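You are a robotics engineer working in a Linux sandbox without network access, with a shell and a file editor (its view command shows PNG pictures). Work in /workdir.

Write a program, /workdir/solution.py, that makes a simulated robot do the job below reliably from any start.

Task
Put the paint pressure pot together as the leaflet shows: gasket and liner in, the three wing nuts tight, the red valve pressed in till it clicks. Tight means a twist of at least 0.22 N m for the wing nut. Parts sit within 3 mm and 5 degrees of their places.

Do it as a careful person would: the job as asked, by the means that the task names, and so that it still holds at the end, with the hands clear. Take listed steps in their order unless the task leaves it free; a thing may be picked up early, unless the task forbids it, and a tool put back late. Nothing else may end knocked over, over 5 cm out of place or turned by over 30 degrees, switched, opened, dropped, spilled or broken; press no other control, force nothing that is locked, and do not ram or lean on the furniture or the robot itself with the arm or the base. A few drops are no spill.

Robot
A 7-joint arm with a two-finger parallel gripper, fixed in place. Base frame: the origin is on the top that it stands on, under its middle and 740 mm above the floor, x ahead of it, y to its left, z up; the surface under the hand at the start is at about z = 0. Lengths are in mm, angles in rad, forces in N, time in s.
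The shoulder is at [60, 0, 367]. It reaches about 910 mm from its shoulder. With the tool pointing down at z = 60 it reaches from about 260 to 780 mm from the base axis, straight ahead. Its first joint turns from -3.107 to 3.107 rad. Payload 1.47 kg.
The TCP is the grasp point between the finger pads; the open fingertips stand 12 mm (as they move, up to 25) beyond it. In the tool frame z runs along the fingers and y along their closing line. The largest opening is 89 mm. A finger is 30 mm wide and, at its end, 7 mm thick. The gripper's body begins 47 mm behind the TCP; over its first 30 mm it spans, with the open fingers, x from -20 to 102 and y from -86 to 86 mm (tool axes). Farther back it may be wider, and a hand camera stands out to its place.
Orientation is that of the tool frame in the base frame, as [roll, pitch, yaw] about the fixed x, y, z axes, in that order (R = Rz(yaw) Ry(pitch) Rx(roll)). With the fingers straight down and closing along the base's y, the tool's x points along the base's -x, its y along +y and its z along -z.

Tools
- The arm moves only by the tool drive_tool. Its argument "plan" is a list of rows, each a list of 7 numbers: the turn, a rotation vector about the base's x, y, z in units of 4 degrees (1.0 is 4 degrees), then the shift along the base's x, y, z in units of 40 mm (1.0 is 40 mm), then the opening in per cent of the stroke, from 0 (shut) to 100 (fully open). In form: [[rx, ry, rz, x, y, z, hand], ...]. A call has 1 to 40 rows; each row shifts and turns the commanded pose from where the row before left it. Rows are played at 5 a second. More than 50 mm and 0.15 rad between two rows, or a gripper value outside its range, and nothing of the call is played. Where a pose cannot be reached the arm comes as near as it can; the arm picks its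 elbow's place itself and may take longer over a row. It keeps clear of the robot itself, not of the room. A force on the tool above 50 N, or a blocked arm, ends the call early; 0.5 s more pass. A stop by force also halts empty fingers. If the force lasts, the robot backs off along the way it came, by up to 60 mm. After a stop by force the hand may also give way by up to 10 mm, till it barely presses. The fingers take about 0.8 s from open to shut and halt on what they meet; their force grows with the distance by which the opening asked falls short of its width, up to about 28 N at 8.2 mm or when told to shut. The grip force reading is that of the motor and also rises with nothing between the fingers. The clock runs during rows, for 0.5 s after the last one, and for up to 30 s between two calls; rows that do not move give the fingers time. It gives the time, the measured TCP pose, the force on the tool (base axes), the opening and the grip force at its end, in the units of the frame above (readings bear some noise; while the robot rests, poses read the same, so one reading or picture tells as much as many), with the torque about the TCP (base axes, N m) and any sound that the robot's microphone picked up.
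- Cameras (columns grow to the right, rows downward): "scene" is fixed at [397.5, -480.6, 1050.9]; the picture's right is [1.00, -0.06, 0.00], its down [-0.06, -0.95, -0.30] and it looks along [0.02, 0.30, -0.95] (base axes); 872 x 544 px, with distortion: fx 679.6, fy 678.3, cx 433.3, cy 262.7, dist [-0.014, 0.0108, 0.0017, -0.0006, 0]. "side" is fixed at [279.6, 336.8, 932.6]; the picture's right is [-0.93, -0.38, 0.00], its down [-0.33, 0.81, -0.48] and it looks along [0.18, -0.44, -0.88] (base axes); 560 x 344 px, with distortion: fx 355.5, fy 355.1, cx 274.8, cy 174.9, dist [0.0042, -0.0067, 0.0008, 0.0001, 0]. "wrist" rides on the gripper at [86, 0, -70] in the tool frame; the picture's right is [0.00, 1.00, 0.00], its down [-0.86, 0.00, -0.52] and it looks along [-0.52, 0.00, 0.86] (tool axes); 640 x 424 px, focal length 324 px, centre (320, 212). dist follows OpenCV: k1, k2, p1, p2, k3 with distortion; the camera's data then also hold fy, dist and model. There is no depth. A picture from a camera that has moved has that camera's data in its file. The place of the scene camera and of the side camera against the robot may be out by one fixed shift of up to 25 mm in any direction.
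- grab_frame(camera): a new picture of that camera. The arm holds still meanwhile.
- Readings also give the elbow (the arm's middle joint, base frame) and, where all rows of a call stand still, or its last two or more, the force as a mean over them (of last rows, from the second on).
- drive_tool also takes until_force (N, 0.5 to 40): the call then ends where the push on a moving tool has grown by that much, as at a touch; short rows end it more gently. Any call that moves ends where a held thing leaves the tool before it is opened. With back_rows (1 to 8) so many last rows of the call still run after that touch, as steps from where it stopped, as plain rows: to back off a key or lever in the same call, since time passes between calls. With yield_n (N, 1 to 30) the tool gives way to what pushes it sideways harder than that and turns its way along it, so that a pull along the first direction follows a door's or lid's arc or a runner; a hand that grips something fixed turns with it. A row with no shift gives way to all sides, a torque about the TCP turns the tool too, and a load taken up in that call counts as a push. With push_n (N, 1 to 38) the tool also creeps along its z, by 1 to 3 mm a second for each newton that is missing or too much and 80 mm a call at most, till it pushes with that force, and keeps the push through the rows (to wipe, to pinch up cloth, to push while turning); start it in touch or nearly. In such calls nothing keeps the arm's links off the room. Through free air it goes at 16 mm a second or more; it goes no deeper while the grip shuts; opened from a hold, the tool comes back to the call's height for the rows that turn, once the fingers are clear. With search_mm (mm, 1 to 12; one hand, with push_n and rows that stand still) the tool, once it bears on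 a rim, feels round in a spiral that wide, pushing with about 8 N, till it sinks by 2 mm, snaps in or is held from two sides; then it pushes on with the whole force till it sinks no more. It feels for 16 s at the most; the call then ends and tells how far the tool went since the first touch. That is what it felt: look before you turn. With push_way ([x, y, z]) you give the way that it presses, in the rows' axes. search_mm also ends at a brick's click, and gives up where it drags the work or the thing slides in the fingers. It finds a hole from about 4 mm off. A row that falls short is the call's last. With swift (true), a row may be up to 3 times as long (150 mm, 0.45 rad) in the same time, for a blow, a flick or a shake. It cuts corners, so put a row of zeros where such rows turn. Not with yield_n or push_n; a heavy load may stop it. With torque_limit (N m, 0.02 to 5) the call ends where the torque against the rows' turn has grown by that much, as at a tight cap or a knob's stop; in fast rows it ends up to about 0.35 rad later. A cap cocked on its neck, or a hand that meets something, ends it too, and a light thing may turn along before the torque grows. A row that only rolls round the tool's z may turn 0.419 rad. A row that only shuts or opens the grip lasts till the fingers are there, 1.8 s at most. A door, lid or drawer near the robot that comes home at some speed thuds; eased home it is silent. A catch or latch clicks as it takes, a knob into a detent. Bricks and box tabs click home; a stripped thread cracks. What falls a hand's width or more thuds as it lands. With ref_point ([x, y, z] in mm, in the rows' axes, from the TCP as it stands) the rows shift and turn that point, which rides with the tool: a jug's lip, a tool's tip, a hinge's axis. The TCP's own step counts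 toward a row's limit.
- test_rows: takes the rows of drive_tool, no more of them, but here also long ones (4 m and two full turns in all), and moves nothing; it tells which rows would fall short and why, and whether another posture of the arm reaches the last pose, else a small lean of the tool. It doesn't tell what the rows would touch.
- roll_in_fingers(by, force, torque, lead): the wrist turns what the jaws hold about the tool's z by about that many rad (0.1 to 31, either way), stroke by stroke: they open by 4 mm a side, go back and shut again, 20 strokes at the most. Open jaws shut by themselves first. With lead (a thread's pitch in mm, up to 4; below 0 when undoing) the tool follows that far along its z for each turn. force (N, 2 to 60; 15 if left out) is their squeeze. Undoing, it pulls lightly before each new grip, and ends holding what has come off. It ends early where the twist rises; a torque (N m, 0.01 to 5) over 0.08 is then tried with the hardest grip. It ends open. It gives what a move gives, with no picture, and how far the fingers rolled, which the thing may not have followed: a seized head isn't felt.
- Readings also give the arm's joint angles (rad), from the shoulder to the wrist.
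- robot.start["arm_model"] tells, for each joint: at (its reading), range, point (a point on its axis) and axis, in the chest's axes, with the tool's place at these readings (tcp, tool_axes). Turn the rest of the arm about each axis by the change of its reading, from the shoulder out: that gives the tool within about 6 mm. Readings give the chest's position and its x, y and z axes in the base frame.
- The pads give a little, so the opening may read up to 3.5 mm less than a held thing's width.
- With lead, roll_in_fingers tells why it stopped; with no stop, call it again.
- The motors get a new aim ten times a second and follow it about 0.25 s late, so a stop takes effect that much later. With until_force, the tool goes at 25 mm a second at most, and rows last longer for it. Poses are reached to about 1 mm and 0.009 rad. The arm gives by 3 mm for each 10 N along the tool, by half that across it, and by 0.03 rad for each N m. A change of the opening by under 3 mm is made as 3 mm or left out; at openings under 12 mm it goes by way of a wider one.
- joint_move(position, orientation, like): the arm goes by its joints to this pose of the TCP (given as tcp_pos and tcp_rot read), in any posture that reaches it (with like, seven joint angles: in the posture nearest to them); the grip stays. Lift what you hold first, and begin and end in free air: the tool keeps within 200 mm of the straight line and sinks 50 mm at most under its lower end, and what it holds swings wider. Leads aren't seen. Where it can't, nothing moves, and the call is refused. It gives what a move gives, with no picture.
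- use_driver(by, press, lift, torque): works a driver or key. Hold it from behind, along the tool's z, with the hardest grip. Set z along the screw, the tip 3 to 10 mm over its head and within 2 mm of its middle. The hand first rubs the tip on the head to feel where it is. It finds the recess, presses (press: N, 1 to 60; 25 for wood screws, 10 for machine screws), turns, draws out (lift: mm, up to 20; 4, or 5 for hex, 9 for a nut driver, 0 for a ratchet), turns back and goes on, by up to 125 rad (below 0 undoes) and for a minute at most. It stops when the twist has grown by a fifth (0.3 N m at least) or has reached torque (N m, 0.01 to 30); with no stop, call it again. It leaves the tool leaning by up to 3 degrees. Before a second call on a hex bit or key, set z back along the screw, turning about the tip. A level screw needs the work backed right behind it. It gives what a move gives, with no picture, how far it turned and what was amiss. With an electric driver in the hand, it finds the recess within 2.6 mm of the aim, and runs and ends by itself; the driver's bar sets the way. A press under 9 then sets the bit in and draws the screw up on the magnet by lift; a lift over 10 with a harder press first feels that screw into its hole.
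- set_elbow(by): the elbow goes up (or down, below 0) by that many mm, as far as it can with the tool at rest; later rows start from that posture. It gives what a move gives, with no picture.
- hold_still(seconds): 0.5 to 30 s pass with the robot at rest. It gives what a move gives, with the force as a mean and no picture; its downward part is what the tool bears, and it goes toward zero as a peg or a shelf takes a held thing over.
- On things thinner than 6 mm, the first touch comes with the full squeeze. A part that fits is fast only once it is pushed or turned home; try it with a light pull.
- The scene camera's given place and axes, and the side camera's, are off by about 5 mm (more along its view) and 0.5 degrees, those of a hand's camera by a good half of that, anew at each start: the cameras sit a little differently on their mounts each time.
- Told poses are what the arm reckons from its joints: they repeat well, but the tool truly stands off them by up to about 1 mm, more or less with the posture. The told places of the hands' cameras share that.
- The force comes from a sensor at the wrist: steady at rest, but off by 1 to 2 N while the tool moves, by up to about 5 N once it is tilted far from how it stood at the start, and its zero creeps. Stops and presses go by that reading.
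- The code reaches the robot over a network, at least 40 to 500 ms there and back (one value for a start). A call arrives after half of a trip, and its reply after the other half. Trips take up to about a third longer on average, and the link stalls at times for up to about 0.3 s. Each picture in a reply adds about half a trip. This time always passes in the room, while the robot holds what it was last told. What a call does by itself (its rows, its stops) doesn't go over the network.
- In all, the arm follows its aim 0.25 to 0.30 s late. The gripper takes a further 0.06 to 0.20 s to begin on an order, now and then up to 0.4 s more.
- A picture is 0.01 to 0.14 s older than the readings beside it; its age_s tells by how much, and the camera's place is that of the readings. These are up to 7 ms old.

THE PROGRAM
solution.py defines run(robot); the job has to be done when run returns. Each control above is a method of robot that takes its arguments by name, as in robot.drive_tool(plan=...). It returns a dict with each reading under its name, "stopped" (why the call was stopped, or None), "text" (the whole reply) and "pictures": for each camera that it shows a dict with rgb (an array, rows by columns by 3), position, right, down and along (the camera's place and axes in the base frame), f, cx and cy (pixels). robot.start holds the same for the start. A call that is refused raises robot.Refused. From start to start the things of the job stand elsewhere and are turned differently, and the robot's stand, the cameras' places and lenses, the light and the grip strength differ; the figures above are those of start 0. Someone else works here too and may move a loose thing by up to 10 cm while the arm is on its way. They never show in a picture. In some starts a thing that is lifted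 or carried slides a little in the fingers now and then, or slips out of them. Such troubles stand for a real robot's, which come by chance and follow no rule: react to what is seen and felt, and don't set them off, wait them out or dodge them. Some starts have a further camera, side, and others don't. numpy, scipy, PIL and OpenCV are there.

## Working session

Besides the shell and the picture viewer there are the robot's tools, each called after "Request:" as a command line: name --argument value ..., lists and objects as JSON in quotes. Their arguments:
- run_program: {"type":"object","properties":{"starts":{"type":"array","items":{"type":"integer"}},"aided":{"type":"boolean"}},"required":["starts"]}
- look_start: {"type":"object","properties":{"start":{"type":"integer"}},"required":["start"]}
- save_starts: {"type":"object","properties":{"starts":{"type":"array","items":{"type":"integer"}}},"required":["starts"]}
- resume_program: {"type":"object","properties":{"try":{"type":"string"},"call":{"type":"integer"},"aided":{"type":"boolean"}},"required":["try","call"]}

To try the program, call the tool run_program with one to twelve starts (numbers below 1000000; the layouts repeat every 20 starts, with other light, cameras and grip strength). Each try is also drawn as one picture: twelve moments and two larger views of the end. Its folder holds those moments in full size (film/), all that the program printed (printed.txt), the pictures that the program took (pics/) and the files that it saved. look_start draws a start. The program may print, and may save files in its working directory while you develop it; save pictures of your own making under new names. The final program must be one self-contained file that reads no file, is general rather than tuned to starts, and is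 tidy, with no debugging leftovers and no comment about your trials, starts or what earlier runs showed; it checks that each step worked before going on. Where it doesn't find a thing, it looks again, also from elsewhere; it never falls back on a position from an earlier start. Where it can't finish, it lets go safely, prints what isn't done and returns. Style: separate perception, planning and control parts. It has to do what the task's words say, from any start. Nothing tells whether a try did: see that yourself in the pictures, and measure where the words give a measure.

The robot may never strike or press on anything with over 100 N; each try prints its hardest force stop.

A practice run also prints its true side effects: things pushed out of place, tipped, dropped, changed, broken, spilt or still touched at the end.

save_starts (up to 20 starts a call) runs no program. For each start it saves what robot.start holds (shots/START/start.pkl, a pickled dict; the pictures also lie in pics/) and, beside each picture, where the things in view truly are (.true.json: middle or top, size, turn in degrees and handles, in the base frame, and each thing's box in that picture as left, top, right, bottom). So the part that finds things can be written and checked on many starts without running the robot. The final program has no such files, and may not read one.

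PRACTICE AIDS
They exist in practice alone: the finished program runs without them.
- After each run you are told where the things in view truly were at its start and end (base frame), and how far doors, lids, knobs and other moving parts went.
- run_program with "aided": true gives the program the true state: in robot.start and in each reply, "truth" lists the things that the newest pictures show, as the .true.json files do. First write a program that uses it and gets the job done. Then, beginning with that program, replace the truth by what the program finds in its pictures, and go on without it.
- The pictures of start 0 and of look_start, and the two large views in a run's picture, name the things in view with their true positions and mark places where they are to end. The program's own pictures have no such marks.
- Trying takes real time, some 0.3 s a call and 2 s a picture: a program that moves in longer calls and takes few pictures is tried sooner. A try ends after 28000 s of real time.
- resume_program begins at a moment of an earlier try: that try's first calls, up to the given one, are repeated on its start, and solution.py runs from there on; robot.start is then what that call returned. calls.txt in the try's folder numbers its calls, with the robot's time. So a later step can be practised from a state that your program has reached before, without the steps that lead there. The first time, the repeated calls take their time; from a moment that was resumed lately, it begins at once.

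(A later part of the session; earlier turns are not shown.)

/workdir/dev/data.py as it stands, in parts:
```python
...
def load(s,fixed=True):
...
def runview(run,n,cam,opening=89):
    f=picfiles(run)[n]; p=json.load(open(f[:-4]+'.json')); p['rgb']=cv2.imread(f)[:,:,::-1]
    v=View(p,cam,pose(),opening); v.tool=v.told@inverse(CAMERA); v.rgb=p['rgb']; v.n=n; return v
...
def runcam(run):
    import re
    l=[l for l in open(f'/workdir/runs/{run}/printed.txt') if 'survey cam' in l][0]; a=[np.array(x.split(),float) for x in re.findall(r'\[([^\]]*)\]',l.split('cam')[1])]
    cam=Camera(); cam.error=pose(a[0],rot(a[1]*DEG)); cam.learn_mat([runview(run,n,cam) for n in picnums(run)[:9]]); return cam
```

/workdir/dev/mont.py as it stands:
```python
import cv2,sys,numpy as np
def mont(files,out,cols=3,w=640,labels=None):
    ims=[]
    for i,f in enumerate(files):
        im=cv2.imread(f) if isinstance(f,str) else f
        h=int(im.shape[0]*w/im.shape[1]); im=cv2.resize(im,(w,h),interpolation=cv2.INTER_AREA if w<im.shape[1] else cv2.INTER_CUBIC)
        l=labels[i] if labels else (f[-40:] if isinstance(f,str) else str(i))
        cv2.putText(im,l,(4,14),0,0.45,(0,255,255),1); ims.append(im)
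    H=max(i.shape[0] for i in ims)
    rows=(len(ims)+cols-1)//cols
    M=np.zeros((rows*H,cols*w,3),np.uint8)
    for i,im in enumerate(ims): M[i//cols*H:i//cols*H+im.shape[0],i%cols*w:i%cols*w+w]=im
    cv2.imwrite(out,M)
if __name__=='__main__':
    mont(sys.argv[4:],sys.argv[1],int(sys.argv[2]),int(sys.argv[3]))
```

```bash
cd /workdir; cat > dev/calls.py <<'E'
import pickle,sys,numpy as np
np.set_printoptions(suppress=True,precision=2,linewidth=200)
s,log=pickle.load(open(f'/workdir/runs/{sys.argv[1]}/log.pkl','rb'))
for a,b in zip(sys.argv[2::2],sys.argv[3::2]):
  for i in range(int(a)-1,int(b)):
    n,k,o=log[i]
    if isinstance(o,str): print(i+1,n,{a:np.round(b,2) for a,b in k.items()},o); continue
    if n=='grab_frame': print(i+1,'pic',[(u['name'][-9:],*u['centre'][:2],u['yaw']) for u in o.get('truth') or [] if u['name'][-9:] in('lid board','ssure pot','t leaflet')]); continue
    print(i+1,n[:5],len(k.get('plan',[])) or np.round(k.get('position',[])),o['time_s'],o['tcp_pos'],np.array(o['joint angles']),o['gripper_width'],o['ft_force'],o['moment'][2],(o['stopped'] or '')[:30])
E
python3 dev/calls.py 020_start0 332 370; python3 dev/calls.py 020_start16 379 390; grep -h tighten runs/020_start{12,7,0}/printed.txt | cut -d']' -f2- | cut -c1-250
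```

```text
332 pic [('ssure pot', 474.0, -151.0, -4.0), ('lid board', 687.0, -288.0, -32.0), ('t leaflet', 732.0, 47.0, -50.0)]
333 joint [ 191. -464.  350.] 648.3 [190.5, -465.1, 350.1] [-0.99  0.11 -0.12  1.87 -0.42  1.31  2.  ] 88.8 [0.1, 0.3, -1.3] 0.01 
334 pic [('ssure pot', 474.0, -151.0, -4.0)]
335 joint [ 342. -392.  350.] 650.5 [340.8, -392.9, 349.8] [-0.79  0.11  0.03  1.87 -0.43  1.32  2.  ] 88.8 [-0.4, 0.5, -1.5] 0.04 
336 pic [('ssure pot', 474.0, -151.0, -4.0)]
337 joint [ 459. -272.  350.] 652.6 [458.7, -272.1, 350.2] [-0.38  0.11 -0.02  1.87 -0.43  1.31  2.  ] 88.8 [0.0, 0.6, -1.3] 0.01 
338 pic [('ssure pot', 474.0, -151.0, -4.0), ('lid board', 687.0, -288.0, -32.0)]
339 joint [ 527. -119.  350.] 654.0 [527.1, -119.5, 350.0] [-0.04  0.11 -0.02  1.87 -0.43  1.32  2.01] 88.8 [-0.2, 0.5, -0.9] 0.01 
340 pic [('ssure pot', 474.0, -151.0, -4.0), ('t leaflet', 732.0, 47.0, -50.0), ('lid board', 687.0, -288.0, -32.0)]
341 joint [540.  48. 350.] 655.6 [539.5, 48.0, 349.9] [ 0.31  0.1  -0.02  1.88 -0.43  1.31  2.  ] 88.8 [-0.1, 0.2, -1.1] 0.0 
342 pic [('ssure pot', 474.0, -151.0, -4.0), ('t leaflet', 732.0, 47.0, -50.0)]
343 joint [494. 210. 350.] 657.0 [494.2, 208.9, 350.9] [ 0.62  0.11  0.02  1.87 -0.44  1.32  2.01] 88.8 [0.7, 0.5, -1.0] -0.07 
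344 pic [('ssure pot', 474.0, -151.0, -4.0), ('t leaflet', 732.0, 47.0, -50.0)]
345 joint [397. 346. 350.] 659.2 [396.9, 345.6, 350.0] [ 0.99  0.11  0.    1.87 -0.43  1.32  2.  ] 88.8 [0.6, 0.1, -1.0] -0.03 
346 pic [('ssure pot', 474.0, -151.0, -4.0)]
347 joint [258. 440. 350.] 661.3 [258.6, 440.4, 349.9] [ 1.31  0.11  0.04  1.87 -0.43  1.32  2.01] 88.8 [0.6, 0.2, -0.7] -0.03 
348 pic [('ssure pot', 474.0, -151.0, -4.0)]
349 joint [ 96. 481. 350.] 662.9 [95.5, 481.2, 350.1] [ 1.63  0.11  0.06  1.87 -0.44  1.33  2.01] 88.8 [0.3, -0.1, -0.8] 0.01 
350 pic [('ssure pot', 474.0, -151.0, -4.0)]
351 joint [413. 465. 290.] 668.5 [414.5, 463.9, 290.2] [ 0.9   0.38  0.07  1.67 -0.16  1.06  1.42] 88.8 [0.5, 0.0, -1.0] 0.0 
352 joint [720. 179. 239.] 670.9 [719.7, 178.5, 239.2] [0.2  0.65 0.04 1.46 0.13 0.8  0.82] 88.8 [0.3, -0.1, -0.7] 0.03 
353 joint [ 748. -336.  187.] 672.4 [794.0, -110.4, 222.6] [-0.23  0.8   0.05  1.32  0.3   0.65  0.46] 88.8 [0.6, 0.6, -0.7] -0.01 the force on the tool passed i
354 joint [ 794. -111.  255.] 673.5 [794.5, -111.2, 254.8] [-0.22  0.76  0.04  1.29  0.29  0.72  0.48] 88.8 [0.5, -0.3, -0.5] 0.04 
355 joint [ 748. -336.  257.] 674.6 [791.4, -161.6, 262.2] [-0.29  0.76  0.04  1.28  0.32  0.7   0.43] 88.8 [0.5, 0.1, -0.7] 0.01 the force on the tool passed i
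356 joint [ 792. -161.  326.] 675.6 [791.7, -160.5, 325.4] [-0.29  0.71  0.02  1.19  0.29  0.84  0.48] 88.8 [0.9, 0.0, -0.6] 0.03 
357 joint [ 748. -336.  327.] 676.8 [747.1, -336.8, 327.6] [-0.53  0.76  0.04  1.13  0.31  0.81  0.36] 88.8 [0.8, -0.4, -0.3] 0.02 
358 joint [ 748. -336.   93.] 678.9 [747.6, -336.9, 94.1] [-0.56  1.1   0.12  1.21  0.4   0.41  0.19] 88.8 [0.4, -0.1, -0.4] 0.02 
359 pic [('ssure pot', 474.0, -151.0, -4.0), ('lid board', 662.0, -324.0, -35.0), ('t leaflet', 918.0, -251.0, -35.0)]
360 joint [ 748. -337.  187.] 680.9 [747.2, -337.0, 186.1] [-0.55  0.92  0.08  1.26  0.38  0.53  0.25] 88.8 [0.3, -0.1, -0.6] 0.02 
361 joint [ 776. -240.  168.] 683.5 [776.3, -240.2, 168.2] [-0.34  1.03  0.03  1.02 -0.03  0.84 -1.36] 88.8 [0.2, 0.2, -1.0] -0.01 
362 pic [('ssure pot', 474.0, -151.0, -4.0), ('t leaflet', 918.0, -251.0, -35.0), ('lid board', 662.0, -324.0, -35.0)]
363 joint [ 671. -290.  172.] 689.2 [670.4, -290.1, 171.5] [-0.46  0.7   0.01  1.58  0.06  0.59 -2.8 ] 88.8 [0.4, 0.2, -0.7] -0.01 
364 joint [ 671. -290.  140.] 690.1 [671.2, -290.1, 140.5] [-0.46  0.76  0.01  1.58  0.06  0.54 -2.8 ] 88.8 [0.6, 0.2, -0.5] -0.01 
365 pic [('ssure pot', 474.0, -151.0, -4.0), ('lid board', 662.0, -324.0, -35.0), ('t leaflet', 918.0, -251.0, -35.0)]
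366 joint [ 670. -291.  172.] 691.5 [670.2, -290.1, 171.7] [-0.46  0.7   0.02  1.59  0.05  0.59 -2.79] 88.8 [0.4, 0.2, -0.7] 0.0 
367 joint [ 706. -373.  185.] 696.9 [706.6, -373.1, 184.6] [-0.6   0.85  0.05  1.36  0.48  0.53  1.36] 88.8 [0.6, 0.1, -0.5] 0.0 
368 joint [ 706. -373.   74.] 698.0 [706.2, -373.0, 73.8] [-0.63  1.09  0.11  1.28  0.53  0.39  1.25] 89.2 [-0.3, 0.6, 0.5] -0.03 
369 pic [('ssure pot', 474.0, -151.0, -4.0), ('lid board', 667.0, -320.0, -36.0), ('t leaflet', 920.0, -248.0, -36.0)]
370 joint [ 707. -372.  185.] 715.9 [707.4, -371.8, 185.2] [-0.59  0.86  0.04  1.35  0.5   0.54  1.34] 88.8 [0.4, 0.4, -0.3] -0.02 
379 joint [ 315. -160.  175.] 916.5 [313.9, -159.6, 174.9] [-0.65 -0.26 -0.04  2.81  0.42  0.65  2.11] 88.9 [-0.3, 0.0, -0.9] 0.01 
380 joint [ 315. -160.  121.] 917.6 [314.9, -160.4, 121.2] [-0.58 -0.04 -0.06  2.81  0.62  0.45  1.93] 88.9 [0.0, -0.3, -0.3] 0.02 
381 pic [('ssure pot', 390.0, -128.0, -80.0), ('lid board', 571.0, -263.0, -49.0), ('t leaflet', 599.0, 158.0, -50.0)]
382 joint [ 301. -159.   97.] 924.6 [301.1, -159.1, 96.4] [-0.66  0.07 -0.13  2.81  1.29  0.55  0.71] 88.9 [-0.4, -0.1, -0.2] 0.0 
383 pic [('ssure pot', 390.0, -128.0, -80.0), ('lid board', 571.0, -263.0, -49.0), ('t leaflet', 599.0, 158.0, -50.0)]
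384 joint [ 301. -160.  614.] 928.7 [300.9, -159.6, 613.8] [-0.97 -0.55 -0.05  1.8   0.52  1.88  1.87] 88.9 [-0.2, -0.2, -0.6] 0.01 
385 joint [301. -84. 593.] 931.9 [300.6, -83.6, 593.5] [-0.39 -0.56 -0.04  1.76  0.11  1.94 -0.2 ] 88.9 [0.1, -0.5, -0.4] 0.02 
386 joint [297. -39. 614.] 935.1 [296.5, -39.3, 613.5] [ 0.14 -0.58  0.    1.73 -0.29  2.02 -2.29] 88.9 [-0.3, -0.6, -0.6] 0.01 
387 joint [297. -39. 169.] 937.9 [296.8, -39.7, 168.8] [ 0.18 -0.51 -0.22  3.02 -0.59  0.71 -1.84] 88.9 [-0.4, -0.4, -0.5] 0.02 
388 pic [('ssure pot', 399.0, -130.0, -72.0), ('t leaflet', 599.0, 158.0, -50.0), ('lid board', 571.0, -263.0, -49.0)]
389 drive 3 949.7 [295.9, -27.8, 212.5] [ 0.25 -0.68 -0.19  2.97 -0.48  0.93 -1.89] 88.9 [-0.5, -0.4, -0.8] 0.03 
390 joint [484. 159. 330.] 955.0 [483.2, 159.2, 329.9] [ 0.48  0.03  0.08  2.02 -0.44  1.26  2.05] 88.9 [-0.1, -0.7, -0.8] 0.01 
 tighten (0.60:0.00) (-0.34:0.00) (-1.85:-0.01) (-1.72:-0.01) 1.67:0.07 -1.29:-0.02 -1.03!-0.12 -0.99:0.21 -0.94:0.25 -0.90:0.29 -0.85:0.17 -0.80:0.21 -0.75:0.26 -0.70:0.28 -0.66:0.32
 tighten (-1.66:-0.01) 1.86:0.01 -1.25:-0.01 -0.22!-0.12 -0.18:0.22 -0.14:0.21 -0.08:0.18 -0.04:0.22 0.02:0.19 0.06:0.23 0.11:0.22 0.16:0.23 0.20:0.27 0.25:0.27 0.45!0.01 0.47:0.78
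 tighten (0.07:-0.01) 1.84:0.03 -1.29:-0.01 1.84:0.02 -1.27:-0.01 -0.14!-0.20 -0.11:0.26 -0.07:0.28 -0.02:0.26 0.03:0.32
 tighten (-1.03:-0.01) -0.65!-0.08 -0.63:0.51
 tighten (0.09:-0.01) 0.47!-0.08 0.49:0.73
 tighten (-0.36:-0.01) 0.05!-0.19 0.08:0.24 0.13:0.31
 tighten (0.36:0.01) (0.77:0.01) (-0.04:0.00) (-0.60:0.01) 1.87:0.05 -1.28:0.01 0.83!-0.13 0.85:0.37
 tighten (0.85:0.01) 1.83:0.03 -1.15:0.00 1.73:0.03 -1.27:0.01 1.72:0.24 -1.27:-0.01 -1.25!-0.20 -1.22:0.27 -1.17:0.27 -1.12:0.33
 tighten (-1.05:0.00) 1.72:0.02 -1.25:0.01 1.70:-0.02 -1.26:0.01 0.53!-0.20 0.56:0.20 0.61:0.24 0.66:0.24 0.70:0.29 0.76:0.30 0.80:0.29 0.85:0.32
 tighten (0.48:0.01) 1.13!-0.14 1.16:0.26 1.21:0.32 1.25:0.24 1.31:0.36
 tighten (-1.62:0.01) -1.24!-0.24 -1.21:0.18 -1.17:0.45
 tighten (0.56:0.01) 0.94!-0.21 0.97:0.26 1.01:0.33
 tighten (0.42:0.01) (-0.17:0.00) (0.11:0.00) (-0.40:0.00) 1.83:0.03 -1.27:-0.01 1.83:0.17 -1.26:-0.01 -1.24!-0.18 -1.21:0.22 -1.16:0.30 -1.11:0.38
 tighten (-1.65:-0.01) 0.16!-0.23 0.18:0.24 0.23:0.27 0.27:0.30 0.32:0.27 0.36:0.30 0.41:0.32
 tighten (-0.88:0.00) 1.78:0.03 -1.26:-0.01 0.77!-0.12 0.80:0.21 0.85:0.29 0.90:0.17 0.95:0.32
 tighten (-1.56:-0.01) -1.17!-0.22 -1.13:0.31
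 tighten (0.19:-0.01) 0.58!-0.17 0.61:0.27 0.65:0.33
 tighten (0.59:0.00) 0.98!-0.25 1.01:0.12 1.06:0.30 1.10:0.36
```

```bash
cd /workdir; cat > dev/brief.sh <<'E'
f=/workdir/runs/$1/trace.txt; [ -f $f ] || f=/workdir/runs/$1/printed.txt
grep -v -e 'stops so far' -e 'place_pot True' -e 'torque grew' -e '] take w' $f | sed -e 's/  */ /g' -e 's/ c[0-9]* w[0-9]*\]/]/' -e 's/wing nut/nut/' -e 's/ lift \[ 0. 0. [0-9.]*\]//' -e 's/ goal .*//' | cut -c1-${2:-150}
E
sh dev/brief.sh 020_start7 | head -95
```

```text
[27 40s] survey cam [ 2.7 -1.2 -1.4] [ 0.2 -0.2 -0.1]
 leaflet [391.7 491.6 -0. ] T0.0 Y-1 s0.85 
 lid board [708.9 192. -0. ] T0.0 Y1 s0.94 
 gasket board [204. 233.2 0. ] T0.0 Y-33 s0.78 
 pot [467.1 135. -0. ] T0.0 Y107 s0.82 
 gasket [179.6 195.9 17.5] T0.2 Y-2 s0.85 
 liner [257.8 311.9 8.9] T0.2 Y16 s0.92 
 lid [709.1 224.6 66.7] T8.0 Y113 s0.32 
 lid [271.7 396.1 49.7] T92.2 Y-4 s0.32 
 valve [541.6 17.1 0.6] T1.9 Y6 s0.81 
 nut [852.3 50.6 -0.6] T1.9 Y164 s0.77 
 nut [757.9 61.3 -0.1] T3.5 Y78 s0.70 
 nut [189.1 397. -0.8] T80.5 Y2 s0.66 
 nut [749.9 320.3 9.7] T67.2 Y2 s0.59 
Done: finding the parts.
[34 73s] place 2v gasket [179.6 196. 17. ] T0.0 Y-3 s0.76 | err [-0.4 0. -0.4] T0 Y-33.0
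[34 73s] to_seat w18 cost 0.60 lean 10/10 tipz -1.7
[44 91s] see_in_hand d [ 0.1 -0.1 -0.2] r [-0.2 -1.7 1.1] w17.6 gasket [468. 134.7 152.4] T1.5 Y-164 s0.24 | err [3.1 0.7 9. ] T15 Y166.0
[48 96s] see_in_hand d [ 0.1 -0. 0.6] r [-0.3 -1.1 0.9] w17.6 gasket [467. 134.8 113.1] T1.2 Y-165 s0.19 | err [2. 0.8 7.7] T14 Y167.0
[52 102s] move False left [-0.2 0.5 21.9] F [-1.2, -0.6, 0.3]
[56 106s] move False left [ 0.6 0.1 20.8] F [-0.4, -0.1, -0.2]
[59 110s] move False left [-0.6 -0.2 21.2] F [-0.6, -0.4, 0.3]
[63 115s] move False left [ 0.2 0.3 18.8] F [-0.4, -0.3, -0.1]
[67 119s] move False left [-0.3 0.3 20.2] F [-0.3, -0.3, -0.1]
[71 124s] move False left [-0.3 0.5 19.6] F [-0.1, 0.1, -0.2]
[75 129s] move False left [ 0.5 0.4 17. ] F [-0.5, -0.3, -0.1]
[77 130s] see_in_hand d [ 1.8 -0. -0.6] r [-1.1 -4.3 1.3] w17.2 gasket [468.1 133.7 152.9] T4.5 Y-166 s0.40 | err [ 3.3 -0.4 6.5] T10 Y167.0
[81 134s] see_in_hand d [0. 0.1 0.3] r [-0.6 -0.1 0.4] w17.2 gasket [467.2 134.3 152.2] T0.6 Y-166 s0.43 | err [ 3.2 -0.7 5.8] T8 Y167.0
[86 140s] see_in_hand d [-1.6 -0. 0.6] r [-0.3 -2. -0. ] w17.2 gasket [465.2 134.6 113.3] T2.0 Y-166 s0.34 | err [1.3 0.6 4.9] T7 Y167.0
[90 146s] move False left [-0.6 -0.1 12.4] F [-0.2, -0.4, -0.5]
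[97 156s] place 2v gasket [466.3 135. 92. ] T0.0 Y-165 s0.78 | err [-0.7 0. -0.4] T0 Y166.0
Done: the gasket.
[101 164s] place 2v liner [257.6 311.6 8. ] T0.0 Y27 s0.93 | err [-0.4 -0.4 -0.3] T0 Y-91.0
[101 164s] to_seat w58 cost 0.03 lean 0/0 tipz 73.0
[111 182s] see_in_hand d [-5.1 -0.1 4.4] r [-0.5 -1.3 -2.3] w57.2 liner [462.5 131.8 149. ] T1.2 Y-11 s0.46 | err [-4.8 -2.5 -3.3] T0 Y-131.0
[114 184s] see_in_hand d [ 4.9 -0.4 -3.8] r [ 0.4 0.9 -0.5] w57.2 liner [471.5 137.4 156.5] T0.8 Y-10 s0.83 | err [-0.9 -0. 0.2] T1 Y-131.0
[118 188s] see_in_hand d [-0.3 0.1 -0.6] r [ 0.2 0. -0.1] w57.2 liner [466.7 135.6 153.8] T0.5 Y-10 s0.82 | err [-1.3 0.2 0.5] T1 Y-131.0
[123 195s] see_in_hand d [ 0.5 -0.1 -0.1] r [-0.1 -0. 0. ] w57.2 liner [467. 135.2 107.9] T0.3 Y-11 s0.82 | err [-0.8 0.2 0.6] T0 Y-132.0
[124 202s] move False left [-0.2 0.2 9.8] F [-0.3, -0.4, 0.3]
[131 213s] place 2v liner [467.7 135.7 18.1] T0.0 Y-7 s0.91 | err [-0.3 0.7 -0.2] T0 Y-133.0
Done: the liner.
[135 222s] place 2v lid [773.9 287.1 46. ] T57.0 Y-0 s0.61 | err [-0.2 0.9 -0.5] T57 Y144.0
[140 238s] place 4v lid [773.8 287. 46. ] T56.9 Y-0 s0.63 | err [-0.3 0.7 -0.5] T57 Y144.0
[140 238s] to_seat w26 cost 2.17 lean 30/70 tipz 41.8
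[151 267s] REFUSED joint_move it found no way there; nothing moved
Trying again: the arm finds no clear way.
[154 273s] see_in_hand d [ 0.2 -0.5 0.4] r [ 0.1 -0. -0.5] w25.6 lid [432.7 306.4 85.2] T56.6 Y14 s0.80 | err [-0.3 0.8 0.1] T56 Y150.0
[156 278s] move False left [0.3 0.3 9.7] F [0.5, -0.5, -2.1]
[165 291s] place 2v lid [437.6 301.9 39.7] T55.8 Y21 s0.69 | err [-1. -0. 0.3] T56 Y150.0
[171 303s] place 4v lid [437.5 301.8 39.7] T55.7 Y21 s0.68 | err [-1.1 -0.1 0.3] T56 Y150.0
[171 303s] to_seat w26 cost 0.80 lean 32/30 tipz 28.9
[184 329s] see_in_hand d [-0. -0.1 1.2] r [-0.1 -0.3 -0.1] w26.0 lid [466.6 135.6 216.5] T0.3 Y107 s0.68 | err [-0.1 0.8 -0.5] T0 Y-133.0
[184 329s] place_pot False 1v pot [467.3 135.1 -0. ] T0.0 Y107 s0.82 | err [-0.7 0.1 -0. ] T0 Y-13.0
[190 340s] place_pot False 2v pot [467.3 135.1 -0. ] T0.0 Y107 s0.82 | err [-0.7 0.1 -0. ] T0 Y-13.0
[198 355s] place_pot False 2v pot [467.3 135.1 -0. ] T0.0 Y107 s0.82 | err [-0.7 0.1 -0. ] T0 Y-13.0
Trying again: the pot is not where it was.
[202 362s] see_in_hand d [-0.4 -0.7 -0.8] r [ 0.2 -0.5 -0.1] w26.0 lid [425.7 294.7 85.6] T56.0 Y-166 s0.63 | err [-1.2 0.3 -0.6] T56 Y-30.0
[204 368s] move False left [ 0.5 -0.3 10. ] F [-0.3, -0.3, -2.3]
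[215 383s] place 2v lid [433.1 290.4 39.6] T55.7 Y97 s0.74 | err [-1. 0.5 0.2] T56 Y-32.0
[221 396s] place 4v lid [432.7 290.4 39.6] T55.6 Y97 s0.77 | err [-1.3 0.5 0.2] T56 Y-32.0
[221 396s] to_seat w26 cost 0.51 lean 27/30 tipz 28.9
[231 416s] REFUSED joint_move it found no way there; nothing moved
[233 427s] REFUSED joint_move it found no way there; nothing moved
[236 437s] see_in_hand d [-0.1 0. 1.3] r [-0.6 -0.1 -0.2] w25.6 lid [466.4 135.5 216.3] T0.4 Y-12 s0.65 | err [-0.3 0.7 -0.7] T0 Y-133.0
[236 437s] place_pot False 1v pot [467.3 135.1 -0. ] T0.0 Y107 s0.82 | err [-0.7 0.1 -0. ] T0 Y-13.0
[243 447s] place_pot False 2v pot [467.3 135.1 -0. ] T0.0 Y107 s0.82 | err [-0.7 0.1 -0. ] T0 Y-13.0
[249 457s] place_pot False 2v pot [467.3 135.1 -0. ] T0.0 Y107 s0.82 | err [-0.7 0.1 -0. ] T0 Y-13.0
Trying again: the pot is not where it was.
[251 461s] REFUSED joint_move it found no way there; nothing moved
[253 467s] see_in_hand d [-0.4 -0.1 -0. ] r [ 0.1 -0.7 0.2] w25.6 lid [ 513.6 -109.9 85.2] T56.0 Y45 s0.64 | err [-0.2 0. 0. ] T56 Y-90.0
[255 472s] move False left [-0.1 0.5 10. ] F [1.5, -0.5, -3.0]
[267 490s] place 2v lid [ 513.2 -116.8 39.6] T55.2 Y35 s0.69 | err [-0.5 0.1 0.1] T55 Y-93.0
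[273 503s] place 4v lid [ 513.2 -116.8 39.6] T55.2 Y35 s0.73 | err [-0.5 0.1 0.1] T55 Y-93.0
[273 503s] to_seat w26 cost 0.48 lean 25/30 tipz 28.9
[291 537s] see_in_hand d [0.7 0.3 1.1] r [-0.6 0.4 -0.7] w25.6 lid [467.4 135.3 216.2] T0.3 Y-12 s0.68 | err [-0.2 0.6 -0.7] T0 Y-132.0
[291 537s] place_pot False 1v pot [467.3 135.1 -0. ] T0.0 Y107 s0.82 | err [-0.7 0.1 -0. ] T0 Y-13.0
[296 546s] place_pot False 2v pot [467.3 135.1 -0. ] T0.0 Y107 s0.82 | err [-0.7 0.1 -0. ] T0 Y-13.0
[301 554s] place_pot False 2v pot [467.3 135.1 -0. ] T0.0 Y107 s0.82 | err [-0.7 0.1 -0. ] T0 Y-13.0
Trying again: the pot is not where it was.
[303 559s] REFUSED joint_move it found no way there; nothing moved
[305 565s] see_in_hand d [-0.9 -0.4 -0.6] r [ 0.1 -0.3 -0.1] w25.6 lid [ 512.6 -109.4 84.9] T56.3 Y46 s0.65 | err [-1.2 0.6 -0.2] T56 Y-90.0
[307 570s] move False left [ 0.6 0.2 10.2] F [1.4, -0.3, -2.9]
[318 587s] place 2v lid [ 513.5 -116.5 39.6] T55.3 Y36 s0.70 | err [-1.2 0.5 0.2] T55 Y-92.0
[324 600s] place 4v lid [ 513.7 -116.6 39.5] T55.2 Y36 s0.73 | err [-1. 0.5 0.1] T55 Y-92.0
[324 600s] to_seat w26 cost 0.50 lean 27/30 tipz 28.9
[334 620s] see_in_hand d [0.4 0.1 0.5] r [-0.6 0.4 -0.3] w25.6 lid [466.8 135.4 216.1] T0.4 Y-12 s0.67 | err [-0.8 0.6 -0.8] T0 Y-132.0
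[334 620s] place_pot False 1v pot [467.3 135.1 -0. ] T0.0 Y107 s0.82 | err [-0.7 0.1 -0. ] T0 Y-13.0
[341 630s] place_pot False 2v pot [467.3 135.1 -0. ] T0.0 Y107 s0.82 | err [-0.7 0.1 -0. ] T0 Y-13.0
[347 640s] place_pot False 2v pot [467.3 135.1 -0. ] T0.0 Y107 s0.82 | err [-0.7 0.1 -0. ] T0 Y-13.0
Trying again: the pot is not where it was.
[350 646s] see_in_hand d [ 0.4 -0.8 -0. ] r [-0.1 -0.5 -0. ] w25.6 lid [426.2 295.6 85.1] T56.2 Y106 s0.61 | err [-0.7 0.2 -0.1] T56 Y-30.0
[352 652s] move False left [-0.5 -1. 10. ] F [-0.2, 0.3, -1.6]
[363 667s] place 2v lid [432.6 289.8 39.5] T55.0 Y95 s0.75 | err [-1.3 -0.2 0. ] T55 Y-33.0
[369 680s] place 4v lid [432.7 289.7 39.6] T55.2 Y95 s0.76 | err [-1.2 -0.3 0.1] T55 Y-33.0
[369 680s] to_seat w26 cost 0.51 lean 25/30 tipz 28.9
```

```bash
cd /workdir; sh dev/brief.sh 020_start12 | sed -n '9,62p'; echo; sh dev/brief.sh 020_start16 | sed -n '9,52p' | grep -v see_in
```

```text
 leaflet [623.3 184. 0. ] T0.0 Y-47 s0.72 
 lid board [ 629. -226.2 -0. ] T0.0 Y-45 s0.96 
 gasket board [241.5 139.9 -0. ] T0.0 Y-38 s0.79 
 pot [392. -53.1 -0. ] T0.0 Y43 s0.83 
 gasket [213.4 104.4 16.6] T0.1 Y2 s0.86 
 liner [379.6 336.7 0.6] T0.0 Y3 s0.93 
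 lid [584.9 2.9 49.2] T179.8 Y-57 s0.86 
 valve [ 758.5 -256.6 -2.3] T1.7 Y-5 s0.78 
 nut [ 623.1 -326.9 8. ] T1.2 Y21 s0.77 
 nut [ 543. -314.9 -0.1] T2.7 Y3 s0.76 
 nut [ 590.9 -458.2 -1.4] T2.8 Y174 s0.71 
Done: finding the parts.
[44 92s] place 2v gasket [213.6 104.4 16.9] T0.0 Y1 s0.76 | err [-0.4 0.4 -0.5] T0 Y-38.0
[44 92s] to_seat w18 cost 0.60 lean 10/10 tipz -1.7
[52 109s] ! joint_move ['stopped: the held thing left the tool; the commanded pose is now the measured one']
Trying again: the gasket slipped out of the fingers.
[59 120s] place 2v gasket [221.3 137.2 15.1] T8.2 Y2 s0.78 | err [-0.8 0.5 0.6] T8 Y-25.0
[65 133s] place 4v gasket [221.2 137.3 15.1] T8.2 Y-1 s0.83 | err [-0.9 0.7 0.7] T8 Y-25.0
[65 133s] to_seat w18 cost 0.17 lean 8/0 tipz -4.8
[74 152s] see_in_hand d [-1.7 0. -0.2] r [0.4 0.2 0.2] w16.4 gasket [391.1 -54.1 152.2] T0.4 Y-32 s0.79 | err [-0.9 -0.1 0.8] T0 Y-55.0
[79 159s] see_in_hand d [ 0.2 0.1 -0.2] r [-0.1 0.1 -0. ] w16.4 gasket [391.4 -52.9 114. ] T0.4 Y-32 s0.66 | err [-0.6 0.1 0.6] T1 Y-55.0
[83 166s] move False left [-0.3 0. 12.2] F [-0.4, 0.2, 0.4]
[90 177s] place 2v gasket [392.4 -53.3 92.2] T0.0 Y-36 s0.80 | err [-0.6 0.7 -0.2] T0 Y-55.0
Done: the gasket.
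[98 192s] place 2v liner [379.7 336.7 0.6] T0.0 Y0 s0.94 | err [-0.3 0.7 0.3] T0 Y117.0
[98 192s] to_seat w58 cost 0.03 lean 0/0 tipz 73.0
[108 211s] see_in_hand d [-0. -0.2 0.7] r [ 0.3 -0.4 -1.1] w57.4 liner [390.8 -53.2 152.3] T0.5 Y-31 s0.86 | err [-0.8 -0.3 1. ] T1 Y85.0
[113 218s] see_in_hand d [-0.5 0.3 -0. ] r [ 0.1 -0. -0.5] w57.4 liner [392.1 -52.5 107.4] T0.1 Y-30 s0.86 | err [-0.9 0.5 1.1] T0 Y85.0
[117 230s] move False left [-0.3 -0.1 9.5] F [-0.5, -0.2, 0.6]
[124 242s] place 2v liner [392.4 -52.5 18.7] T0.0 Y-34 s0.94 | err [-0.6 0.5 0.4] T0 Y85.0
Done: the liner.
[128 250s] place 2v lid [506.7 10.2 50. ] T179.6 Y-57 s0.43 | err [-0.7 0.1 0. ] T180 Y-177.0
[133 267s] place 4v lid [507. 10.4 49.9] T179.9 Y63 s0.58 | err [-0.5 0.4 -0.1] T180 Y-177.0
[133 267s] to_seat NONE
[133 267s] to_mat w7 cost 4.10 lean 60/65 tipz -19.0
[144 301s] see_in_hand d [ 0. -0.2 9.2] r [-0.9 8. -1.3] w6.8 lid [ 347.5 -365.8 81.7] T48.9 Y71 s0.36 | err [-7.7 -2.3 -7. ] T47 Y-60.0
[146 308s] move False left [-0. -0.5 2.6] F [0.0, -0.2, 0.1]
[154 322s] place 2v lid [ 358.5 -356.9 39.8] T55.9 Y79 s0.72 | err [-0. -0.6 0.4] T56 Y-61.0
[160 336s] place 4v lid [ 358.5 -357.1 39.7] T55.8 Y79 s0.77 | err [-0. -0.7 0.4] T56 Y-61.0
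[160 336s] to_seat w26 cost 0.55 lean 36/20 tipz 27.8
[172 358s] see_in_hand d [-3.6 0.9 6.5] r [0.4 0.2 0. ] w25.7 lid [390.7 -52.8 209.7] T0.6 Y163 s0.84 | err [-1. 0.4 -0.4] T0 Y43.0
[174 360s] see_in_hand d [ 1.1 -0.2 -0.6] r [-0.4 0.1 -0.2] w25.7 lid [392.3 -53.5 217.7] T0.6 Y163 s0.85 | err [-0.5 -0.1 -0.2] T1 Y43.0
[178 367s] see_in_hand d [ 0.1 -0.2 -0.4] r [ 0. 0.1 -0. ] w25.7 lid [391.9 -53. 144.1] T0.1 Y163 s0.83 | err [-0.9 0.3 0.1] T0 Y43.0
[182 376s] move False left [-0.1 -0.2 3.9] F [-0.2, 0.0, -2.9]
[189 388s] place 2v lid [392.2 -53.8 97.2] T0.0 Y163 s0.85 | err [-0.6 0.5 0.2] T0 Y43.0
Done: the lid.
[194 397s] place 2v nut [ 623. -327. 8.] T0.0 Y20 s0.82 | err [ 0. -0. -0.4] T0 Y21.0
[194 397s] to_seat w18 cost 0.19 lean 0/0 tipz 2.5
[204 417s] ! joint_move ['heard: thud, thud', 'stopped: the held thing left the tool; the commanded pose is now the measured one']
Trying again: the nut slipped out of the fingers.
[211 428s] place 2v nut [621.3 11.5 24.6] T81.9 Y64 s0.38 | err [ 67.2 331.9 14.2] T0 Y2.0
[217 442s] place 4v nut [559.5 114.3 -10.6] T0.0 Y133 s0.24 | err [ 15.5 429.3 -11. ] T0 Y2.0
[223 464s] place 2v nut [ 543.4 -315. 0.4] T0.0 Y2 s0.84 | err [-0.6 -0. -0. ] T0 Y2.0
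[223 464s] to_seat w18 cost 0.99 lean 10/10 tipz 7.0

 valve [560.8 -82.4 0.8] T1.0 Y-2 s0.82 
 nut [ 542.2 -325.4 8.2] T0.6 Y76 s0.79 
 nut [ 571.7 -366.9 8.4] T0.6 Y111 s0.76 
 nut [195.7 56.5 19.8] T110.1 Y135 s0.39 
 nut [270. 114.8 13.7] T91.1 Y127 s0.37 
Done: finding the parts.
[39 72s] place 2v gasket [236.4 80.2 17.3] T0.0 Y-1 s0.80 | err [ 0.4 1.2 -0.1] T0 Y-38.0
[39 72s] to_seat w18 cost 0.26 lean 10/10 tipz -4.7
[57 97s] move False left [ 0. 0.4 13.7] F [0.3, 0.4, 0.6]
[64 106s] place 2v gasket [ 390.2 -127.1 92.4] T0.0 Y24 s0.84 | err [ 0.2 0.9 -0. ] T0 Y-10.0
Done: the gasket.
[70 116s] place 2v liner [306.3 236.9 5. ] T9.6 Y-16 s0.94 | err [0.1 0.9 1.1] T10 Y135.0
[74 123s] place 4v liner [306.1 236.9 4.9] T9.6 Y-19 s0.91 | err [-0.1 0.9 1. ] T10 Y135.0
[74 123s] to_seat w58 cost 0.06 lean 10/0 tipz 73.0
[94 157s] move False left [ 0.1 -0.1 8.7] F [-0.4, -0.1, 0.9]
[101 167s] place 2v liner [ 390.4 -128.4 18.4] T0.0 Y-100 s0.95 | err [-0.6 0.6 0.1] T0 Y58.0
Done: the liner.
[105 173s] place 2v lid [ 595.8 -217.1 78.3] T0.0 Y94 s0.78 | err [ 0.2 -0.1 0.3] T0 Y-26.0
[105 173s] to_seat w26 cost 0.00 lean 0/0 tipz 27.0
[124 204s] move False left [ 0.2 -0.3 3.2] F [-0.1, 0.0, -2.2]
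[131 213s] place 2v lid [ 390.6 -128.6 97. ] T0.0 Y41 s0.79 | err [-0.5 0.3 -0. ] T0 Y-79.0
Done: the lid.
[138 224s] place 2v nut [ 542.7 -325.4 8.5] T0.0 Y76 s0.80 | err [-0.3 0.6 0.1] T0 Y-104.0
[138 224s] to_seat w18 cost 0.18 lean 0/0 tipz 2.5
[153 245s] move False left [-0. -0.5 3.3] F [0.4, -0.4, 0.7]
[160 255s] place 2v nut [352.1 -84. 126.3] T0.0 Y125 s0.78 | err [ 0.1 1. -0.1] T0 Y-55.0
[181 335s] place 2v nut [352.2 -83.7 120. ] T0.0 Y143 s0.77 | err [0.2 0.3 0.6] T0 Y143.0
[186 343s] place 2v nut [ 572.1 -367.1 8.2] T0.0 Y110 s0.82 | err [ 0.1 -0.1 -0.2] T0 Y110.0
[186 343s] to_seat w18 cost 0.18 lean 0/0 tipz 2.5
[198 362s] move False left [ 0.5 -0.5 2.8] F [0.0, -0.6, -0.5]
[205 371s] place 2v nut [ 370.5 -182.3 126.1] T0.0 Y140 s0.77 | err [-0.5 0.7 -0.3] T0 Y141.0
[228 450s] place 2v nut [ 369.6 -182.2 119.6] T0.0 Y-153 s0.74 | err [-0.4 0.8 0.2] T0 Y27.0
[256 501s] place 2v nut [398.5 253.4 1.1] T54.7 Y155 s0.36 | err [ 54.9 341.7 -123.2] T0 Y142.0
[264 520s] place 4v nut [505.9 118.6 25. ] T50.3 Y127 s0.34 | err [147.1 208.4 -98.6] T0 Y142.0
[269 543s] place 4v nut [486.9 139.4 10.1] T0.0 Y136 s0.28 | err [ 134.9 223.4 -109.3] T0 Y142.0
[275 562s] place 2v nut [596.4 7.7 19.6] T0.0 Y107 s0.35 | err [244.4 91.7 -99.8] T0 Y142.0
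```

```bash
cd /workdir; sh dev/brief.sh 020_start12 | sed -n '63,92p' | grep -v see_in; sh dev/brief.sh 020_start7 | sed -n '96,140p' | grep -v see_in;  cat > tmp/a.py <<'E'
exec(open('/workdir/dev/data.py').read())
run='020_start7'; cam=runcam(run)
mont([runview(run,n,cam,17).rgb[::-1,::-1,::-1] for n in (44,111,184,190,198,236)],'/workdir/tmp/a.jpg',3,560)
E
python3 tmp/a.py; python3 dev/calls.py 020_start7 149 152 229 235 250 252
```

```text
[238 491s] move False left [ 0.2 -0.1 10.7] F [0.0, 0.4, -0.6]
[240 494s] move False left [-0.4 0.2 10.9] F [-0.6, 0.0, -0.3]
[242 497s] move False left [ 0.6 -0.3 2.9] F [0.6, 0.2, -0.6]
[249 508s] place 2v nut [352.2 -10.8 126.8] T0.0 Y-37 s0.74 | err [-0.8 0.2 0.4] T0 Y-37.0
[270 595s] place 2v nut [351.8 -10.7 119.5] T0.0 Y97 s0.75 | err [-0.2 0.3 0.1] T0 Y98.0
[276 610s] place 2v nut [ 591.1 -458. 0.2] T0.0 Y174 s0.75 | err [ 0.1 0. -0.2] T0 Y-6.0
[276 610s] to_seat w18 cost 0.15 lean 0/0 tipz 2.5
[291 638s] move False left [ 0.1 -0. 3.6] F [0.0, 0.4, 0.5]
[298 648s] place 2v nut [ 374.6 -108.6 126.4] T0.0 Y-180 s0.75 | err [-0.4 0.4 0. ] T0 Y0.0
[318 729s] place 2v nut [ 374.6 -109. 120.2] T0.0 Y76 s0.74 | err [-0.4 -0. 0.8] T0 Y-104.0
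[343 785s] place 2v nut [ 139.7 -231.1 8.9] T88.2 Y34 s0.67 | err [-0.7 0.6 1.3] T90 Y32.0
[348 799s] place 4v nut [ 139.9 -231.6 9. ] T89.7 Y32 s0.70 | err [-0.3 0.2 1. ] T90 Y32.0
[348 799s] to_seat w37 cost 5.45 lean 10/90 tipz 15.5
[356 820s] REFUSED joint_move it found no way there; nothing moved
[361 834s] place_pot False 1v pot [391.7 -53.3 0. ] T0.0 Y43 s0.83 | err [-0.3 -0.3 0. ] T0 Y163.0
[370 853s] move False left [-0.5 0.4 12.8] F [0.2, -0.1, -0.1]
[374 858s] move False left [ 0.2 -1.2 14.5] F [0.6, -0.5, 0.3]
[376 861s] move False left [0.5 1.8 4.6] F [-0.1, 0.2, 0.2]
[383 874s] place 2v nut [447.9 -40.8 126.4] T0.0 Y100 s0.76 | err [-0.1 0.2 -0. ] T0 Y100.0
[403 956s] place 2v nut [447.8 -40.2 120.1] T0.0 Y172 s0.76 | err [-0.2 -0.2 0.7] T0 Y-8.0
[407 963s] place 2v nut [351.9 -10.8 119.9] T0.0 Y97 s0.72 | err [-0.1 0.2 0.5] T0 Y97.0
[427 1011s] tighten (0.60:0.00) (-0.34:0.00) (-1.85:-0.01) (-1.72:-0.01) 1.67:0.07 -1.29:-0.02 -1.03!-0.12 -0.99:0.21 -0.94:0.25 -0.90:0.29 -0.85:0.17
[432 1018s] place 2v nut [ 374.2 -108.7 120. ] T0.0 Y76 s0.75 | err [-0.8 0.3 0.6] T0 Y-104.0
[457 1076s] tighten (-1.66:-0.01) 1.86:0.01 -1.25:-0.01 -0.22!-0.12 -0.18:0.22 -0.14:0.21 -0.08:0.18 -0.04:0.22 0.02:0.19 0.06:0.23 0.11:0.22 0.16:0.2
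[462 1083s] place 2v nut [447.8 -40.6 119.9] T0.0 Y172 s0.74 | err [-0.2 0.4 0.5] T0 Y-8.0
[483 1141s] tighten (0.07:-0.01) 1.84:0.03 -1.29:-0.01 1.84:0.02 -1.27:-0.01 -0.14!-0.20 -0.11:0.26 -0.07:0.28 -0.02:0.26 0.03:0.32
[488 1148s] place 2v nut [352.6 -9.9 119.1] T0.0 Y57 s0.64 | err [-0.4 0.1 0.7] T0 Y-123.0
[387 718s] move False left [ 0.2 -0.1 2.9] F [-2.6, 0.4, -1.9]
[394 727s] place 2v lid [467.8 135.1 97. ] T0.0 Y-13 s0.82 | err [-0.9 0.3 -0. ] T0 Y-133.0
Done: the lid.
[399 738s] place 2v nut [852.4 50.5 0. ] T0.0 Y164 s0.79 | err [-0.6 0.5 -0.4] T0 Y164.0
[399 738s] to_seat w18 cost 0.83 lean 30/30 tipz 7.1
[415 768s] move False left [-0.5 1.1 3.6] F [1.3, 1.7, -2.0]
[422 780s] place 2v nut [411.5 117.8 126.2] T0.0 Y179 s0.80 | err [-0.5 -0.2 -0.2] T0 Y179.0
[443 863s] place 2v nut [411. 117.9 119.5] T0.0 Y-127 s0.73 | err [-1. 0.9 0.1] T0 Y53.0
[449 875s] place 2v nut [757.8 62.2 0. ] T0.0 Y78 s0.78 | err [-1.2 0.2 -0.4] T0 Y78.0
[449 875s] to_seat w18 cost 0.20 lean 0/0 tipz 2.5
[463 900s] move False left [ 1.1 -0.8 2.4] F [2.7, 0.1, -1.1]
[470 909s] place 2v nut [508.7 95.4 125.7] T0.0 Y-33 s0.77 | err [-0.3 0.4 -0.7] T0 Y-33.0
[490 989s] place 2v nut [508.1 94.7 119.5] T0.0 Y142 s0.73 | err [-0.9 0.7 -0.9] T0 Y-38.0
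[498 1007s] place 2v nut [269.8 399.6 7.8] T15.4 Y170 s0.27 | err [-142.4 278.7 -112. ] T0 Y52.0
[525 1054s] place 2v nut [710.1 116.9 8. ] T0.0 Y101 s0.79 | err [-0.9 -0.1 -0.4] T0 Y101.0
[525 1054s] to_seat w18 cost 0.20 lean 0/0 tipz 2.5
[537 1079s] move False left [0.4 0.2 3.3] F [0.0, 0.3, 0.8]
[544 1089s] place 2v nut [479.1 190.9 125.5] T0.0 Y-153 s0.74 | err [-0.9 -0.1 -0.9] T0 Y-153.0
[564 1167s] place 2v nut [478.5 191.2 120. ] T0.0 Y-95 s0.71 | err [-0.5 0.2 -0.4] T0 Y-94.0
[568 1175s] place 2v nut [410. 117.5 119.3] T0.0 Y-127 s0.74 | err [-1. 0.5 -0.1] T0 Y53.0
[580 1209s] tighten (0.36:0.01) (0.77:0.01) (-0.04:0.00) (-0.60:0.01) 1.87:0.05 -1.28:0.01 0.83!-0.13 0.85:0.37
[585 1216s] place 2v nut [507.7 95. 119.6] T0.0 Y142 s0.71 | err [-0.3 -0. -0.8] T0 Y-38.0
[609 1279s] tighten (0.85:0.01) 1.83:0.03 -1.15:0.00 1.73:0.03 -1.27:0.01 1.72:0.24 -1.27:-0.01 -1.25!-0.20 -1.22:0.27 -1.17:0.27 -1.12:0.33
[614 1287s] place 2v nut [478.3 191. 119.5] T0.0 Y-95 s0.75 | err [-0.7 1. -0.9] T0 Y-95.0
[639 1354s] tighten (-1.05:0.00) 1.72:0.02 -1.25:0.01 1.70:-0.02 -1.26:0.01 0.53!-0.20 0.56:0.20 0.61:0.24 0.66:0.24 0.70:0.29 0.76:0.30 0.80:0.29 0.8
[644 1361s] place 2v nut [409.2 117.6 118.5] T0.0 Y171 s0.73 | err [-0.8 0.6 0.1] T0 Y171.0
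[657 1385s] tighten (0.48:0.01) 1.13!-0.14 1.16:0.26 1.21:0.32 1.25:0.24 1.31:0.36
[662 1394s] place 2v nut [507. 94.7 118. ] T0.0 Y106 s0.68 | err [-1. 0.7 -0.4] T0 Y-74.0
[671 1413s] tighten (-1.62:0.01) -1.24!-0.24 -1.21:0.18 -1.17:0.45
[676 1420s] place 2v nut [477.9 190.7 118.5] T0.0 Y174 s0.67 | err [-1.1 0.7 0.1] T0 Y173.0
[685 1438s] tighten (0.56:0.01) 0.94!-0.21 0.97:0.26 1.01:0.33
Done: the nuts.
[691 1447s] place 2v valve [541. 16.7 0. ] T0.0 Y6 s0.85 | err [-1. 0.7 0. ] T0 Y164.0
[691 1447s] to_seat w20 cost 0.01 lean 0/0 tipz 21.0
[704 1468s] move False left [ 0.4 -0.3 2.6] F [0.8, 0.1, 1.4]
[711 1479s] place 2v valve [464.8 133.5 136.7] T0.0 Y65 s0.78 | err [-1.2 0.5 -0.3] T0 Y-141.0
[717 1490s] ! drive_tool ['heard: snap']
[717 1490s] move False left [ 0.2 -0.3 20.9] F [0.0, -0.1, 1.3]
Done: the valve.
149 drive 9 265.2 [785.4, 323.2, 181.3] [ 0.5   1.08 -0.04  0.96 -0.38  0.7  -0.17] 25.6 [1.0, -0.5, -4.1] 0.03 
150 joint [785. 323. 272.] 267.4 [785.0, 322.6, 269.0] [ 0.49  0.98 -0.02  0.91 -0.35  0.85 -0.24] 25.6 [1.3, -0.6, -3.4] 0.04 
151 joint_move {'position': array([472.47, 128.42, 307.32]), 'like': array([-0.15,  0.51,  0.03,  1.71,  0.77,  1.89, -2.5 ]), 'orientation': array([-3.14, -1.22,  2.22])} it found no way there; nothing moved
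152 joint [451. 339. 227.] 270.8 [449.5, 338.7, 224.7] [ 0.71  0.14  0.02  2.28 -0.19  0.46 -0.08] 25.6 [0.1, 0.0, -2.7] 0.02 
229 drive 1 414.0 [413.7, 256.3, 72.6] [ 0.48  0.49  0.01  2.65 -0.32 -0.48 -0.48] 25.6 [-0.3, 0.5, 0.3] -0.08 
230 drive 4 415.6 [412.8, 256.7, 113.5] [ 0.39  0.32  0.08  2.69 -0.41 -0.34 -0.41] 25.6 [-0.6, -0.2, -2.5] 0.0 
231 joint_move {'position': array([412.33, 256.25, 374.58]), 'like': array([ 0.61, -0.45, -0.02,  2.51,  0.16,  0.63, -0.81]), 'orientation': array([ 2.92, -0.42,  1.34])} it found no way there; nothing moved
232 drive 14 427.4 [413.1, 256.1, 374.7] [-1.52  0.76  2.24  2.47 -0.76  0.81 -0.13] 25.6 [-0.5, -0.3, -2.2] -0.01 
233 joint_move {'position': array([472.42, 133.39, 417.71]), 'like': array([0.16, 0.23, 0.01, 1.49, 0.25, 1.88, 0.52]), 'orientation': array([ 3.14,  0.52, -0.33])} it found no way there; nothing moved
234 drive 16 434.3 [473.2, 133.8, 417.5] [-0.73  0.45  1.16  1.49 -0.04  1.85  0.8 ] 25.6 [-1.8, -0.4, -1.8] -0.07 
235 joint [472. 133. 268.] 436.6 [472.1, 133.5, 268.0] [0.17 0.3  0.01 1.82 0.25 1.49 0.43] 25.6 [-2.1, -0.5, -1.7] -0.08 
250 joint [ 474. -108.  225.] 461.3 [473.2, -108.2, 225.1] [-0.47 -0.15  0.11  2.76 -0.67 -0.    0.  ] 25.6 [1.5, -0.5, -3.6] 0.0 
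251 joint_move {'position': array([ 473.64, -107.98,  118.23]), 'like': array([-0.11,  0.32, -0.04,  2.76,  0.26, -0.47, -0.72]), 'orientation': array([ 2.78, -0.4 ,  0.39])} it found no way there; nothing moved
252 drive 6 466.7 [473.8, -107.9, 118.5] [-1.09  0.34  0.7   2.47 -2.25  0.22  1.42] 25.6 [1.9, -0.5, -3.1] -0.02 Traceback (most recent call last):
  File "/workdir/tmp/a.py", line 3, in <module>
    mont([runview(run,n,cam,17).rgb[::-1,::-1,::-1] for n in (44,111,184,190,198,236)],'/workdir/tmp/a.jpg',3,560)
          ~~~~~~~^^^^^^^^^^^^^^
  File "<string>", line 42, in runview
KeyError: 184
```

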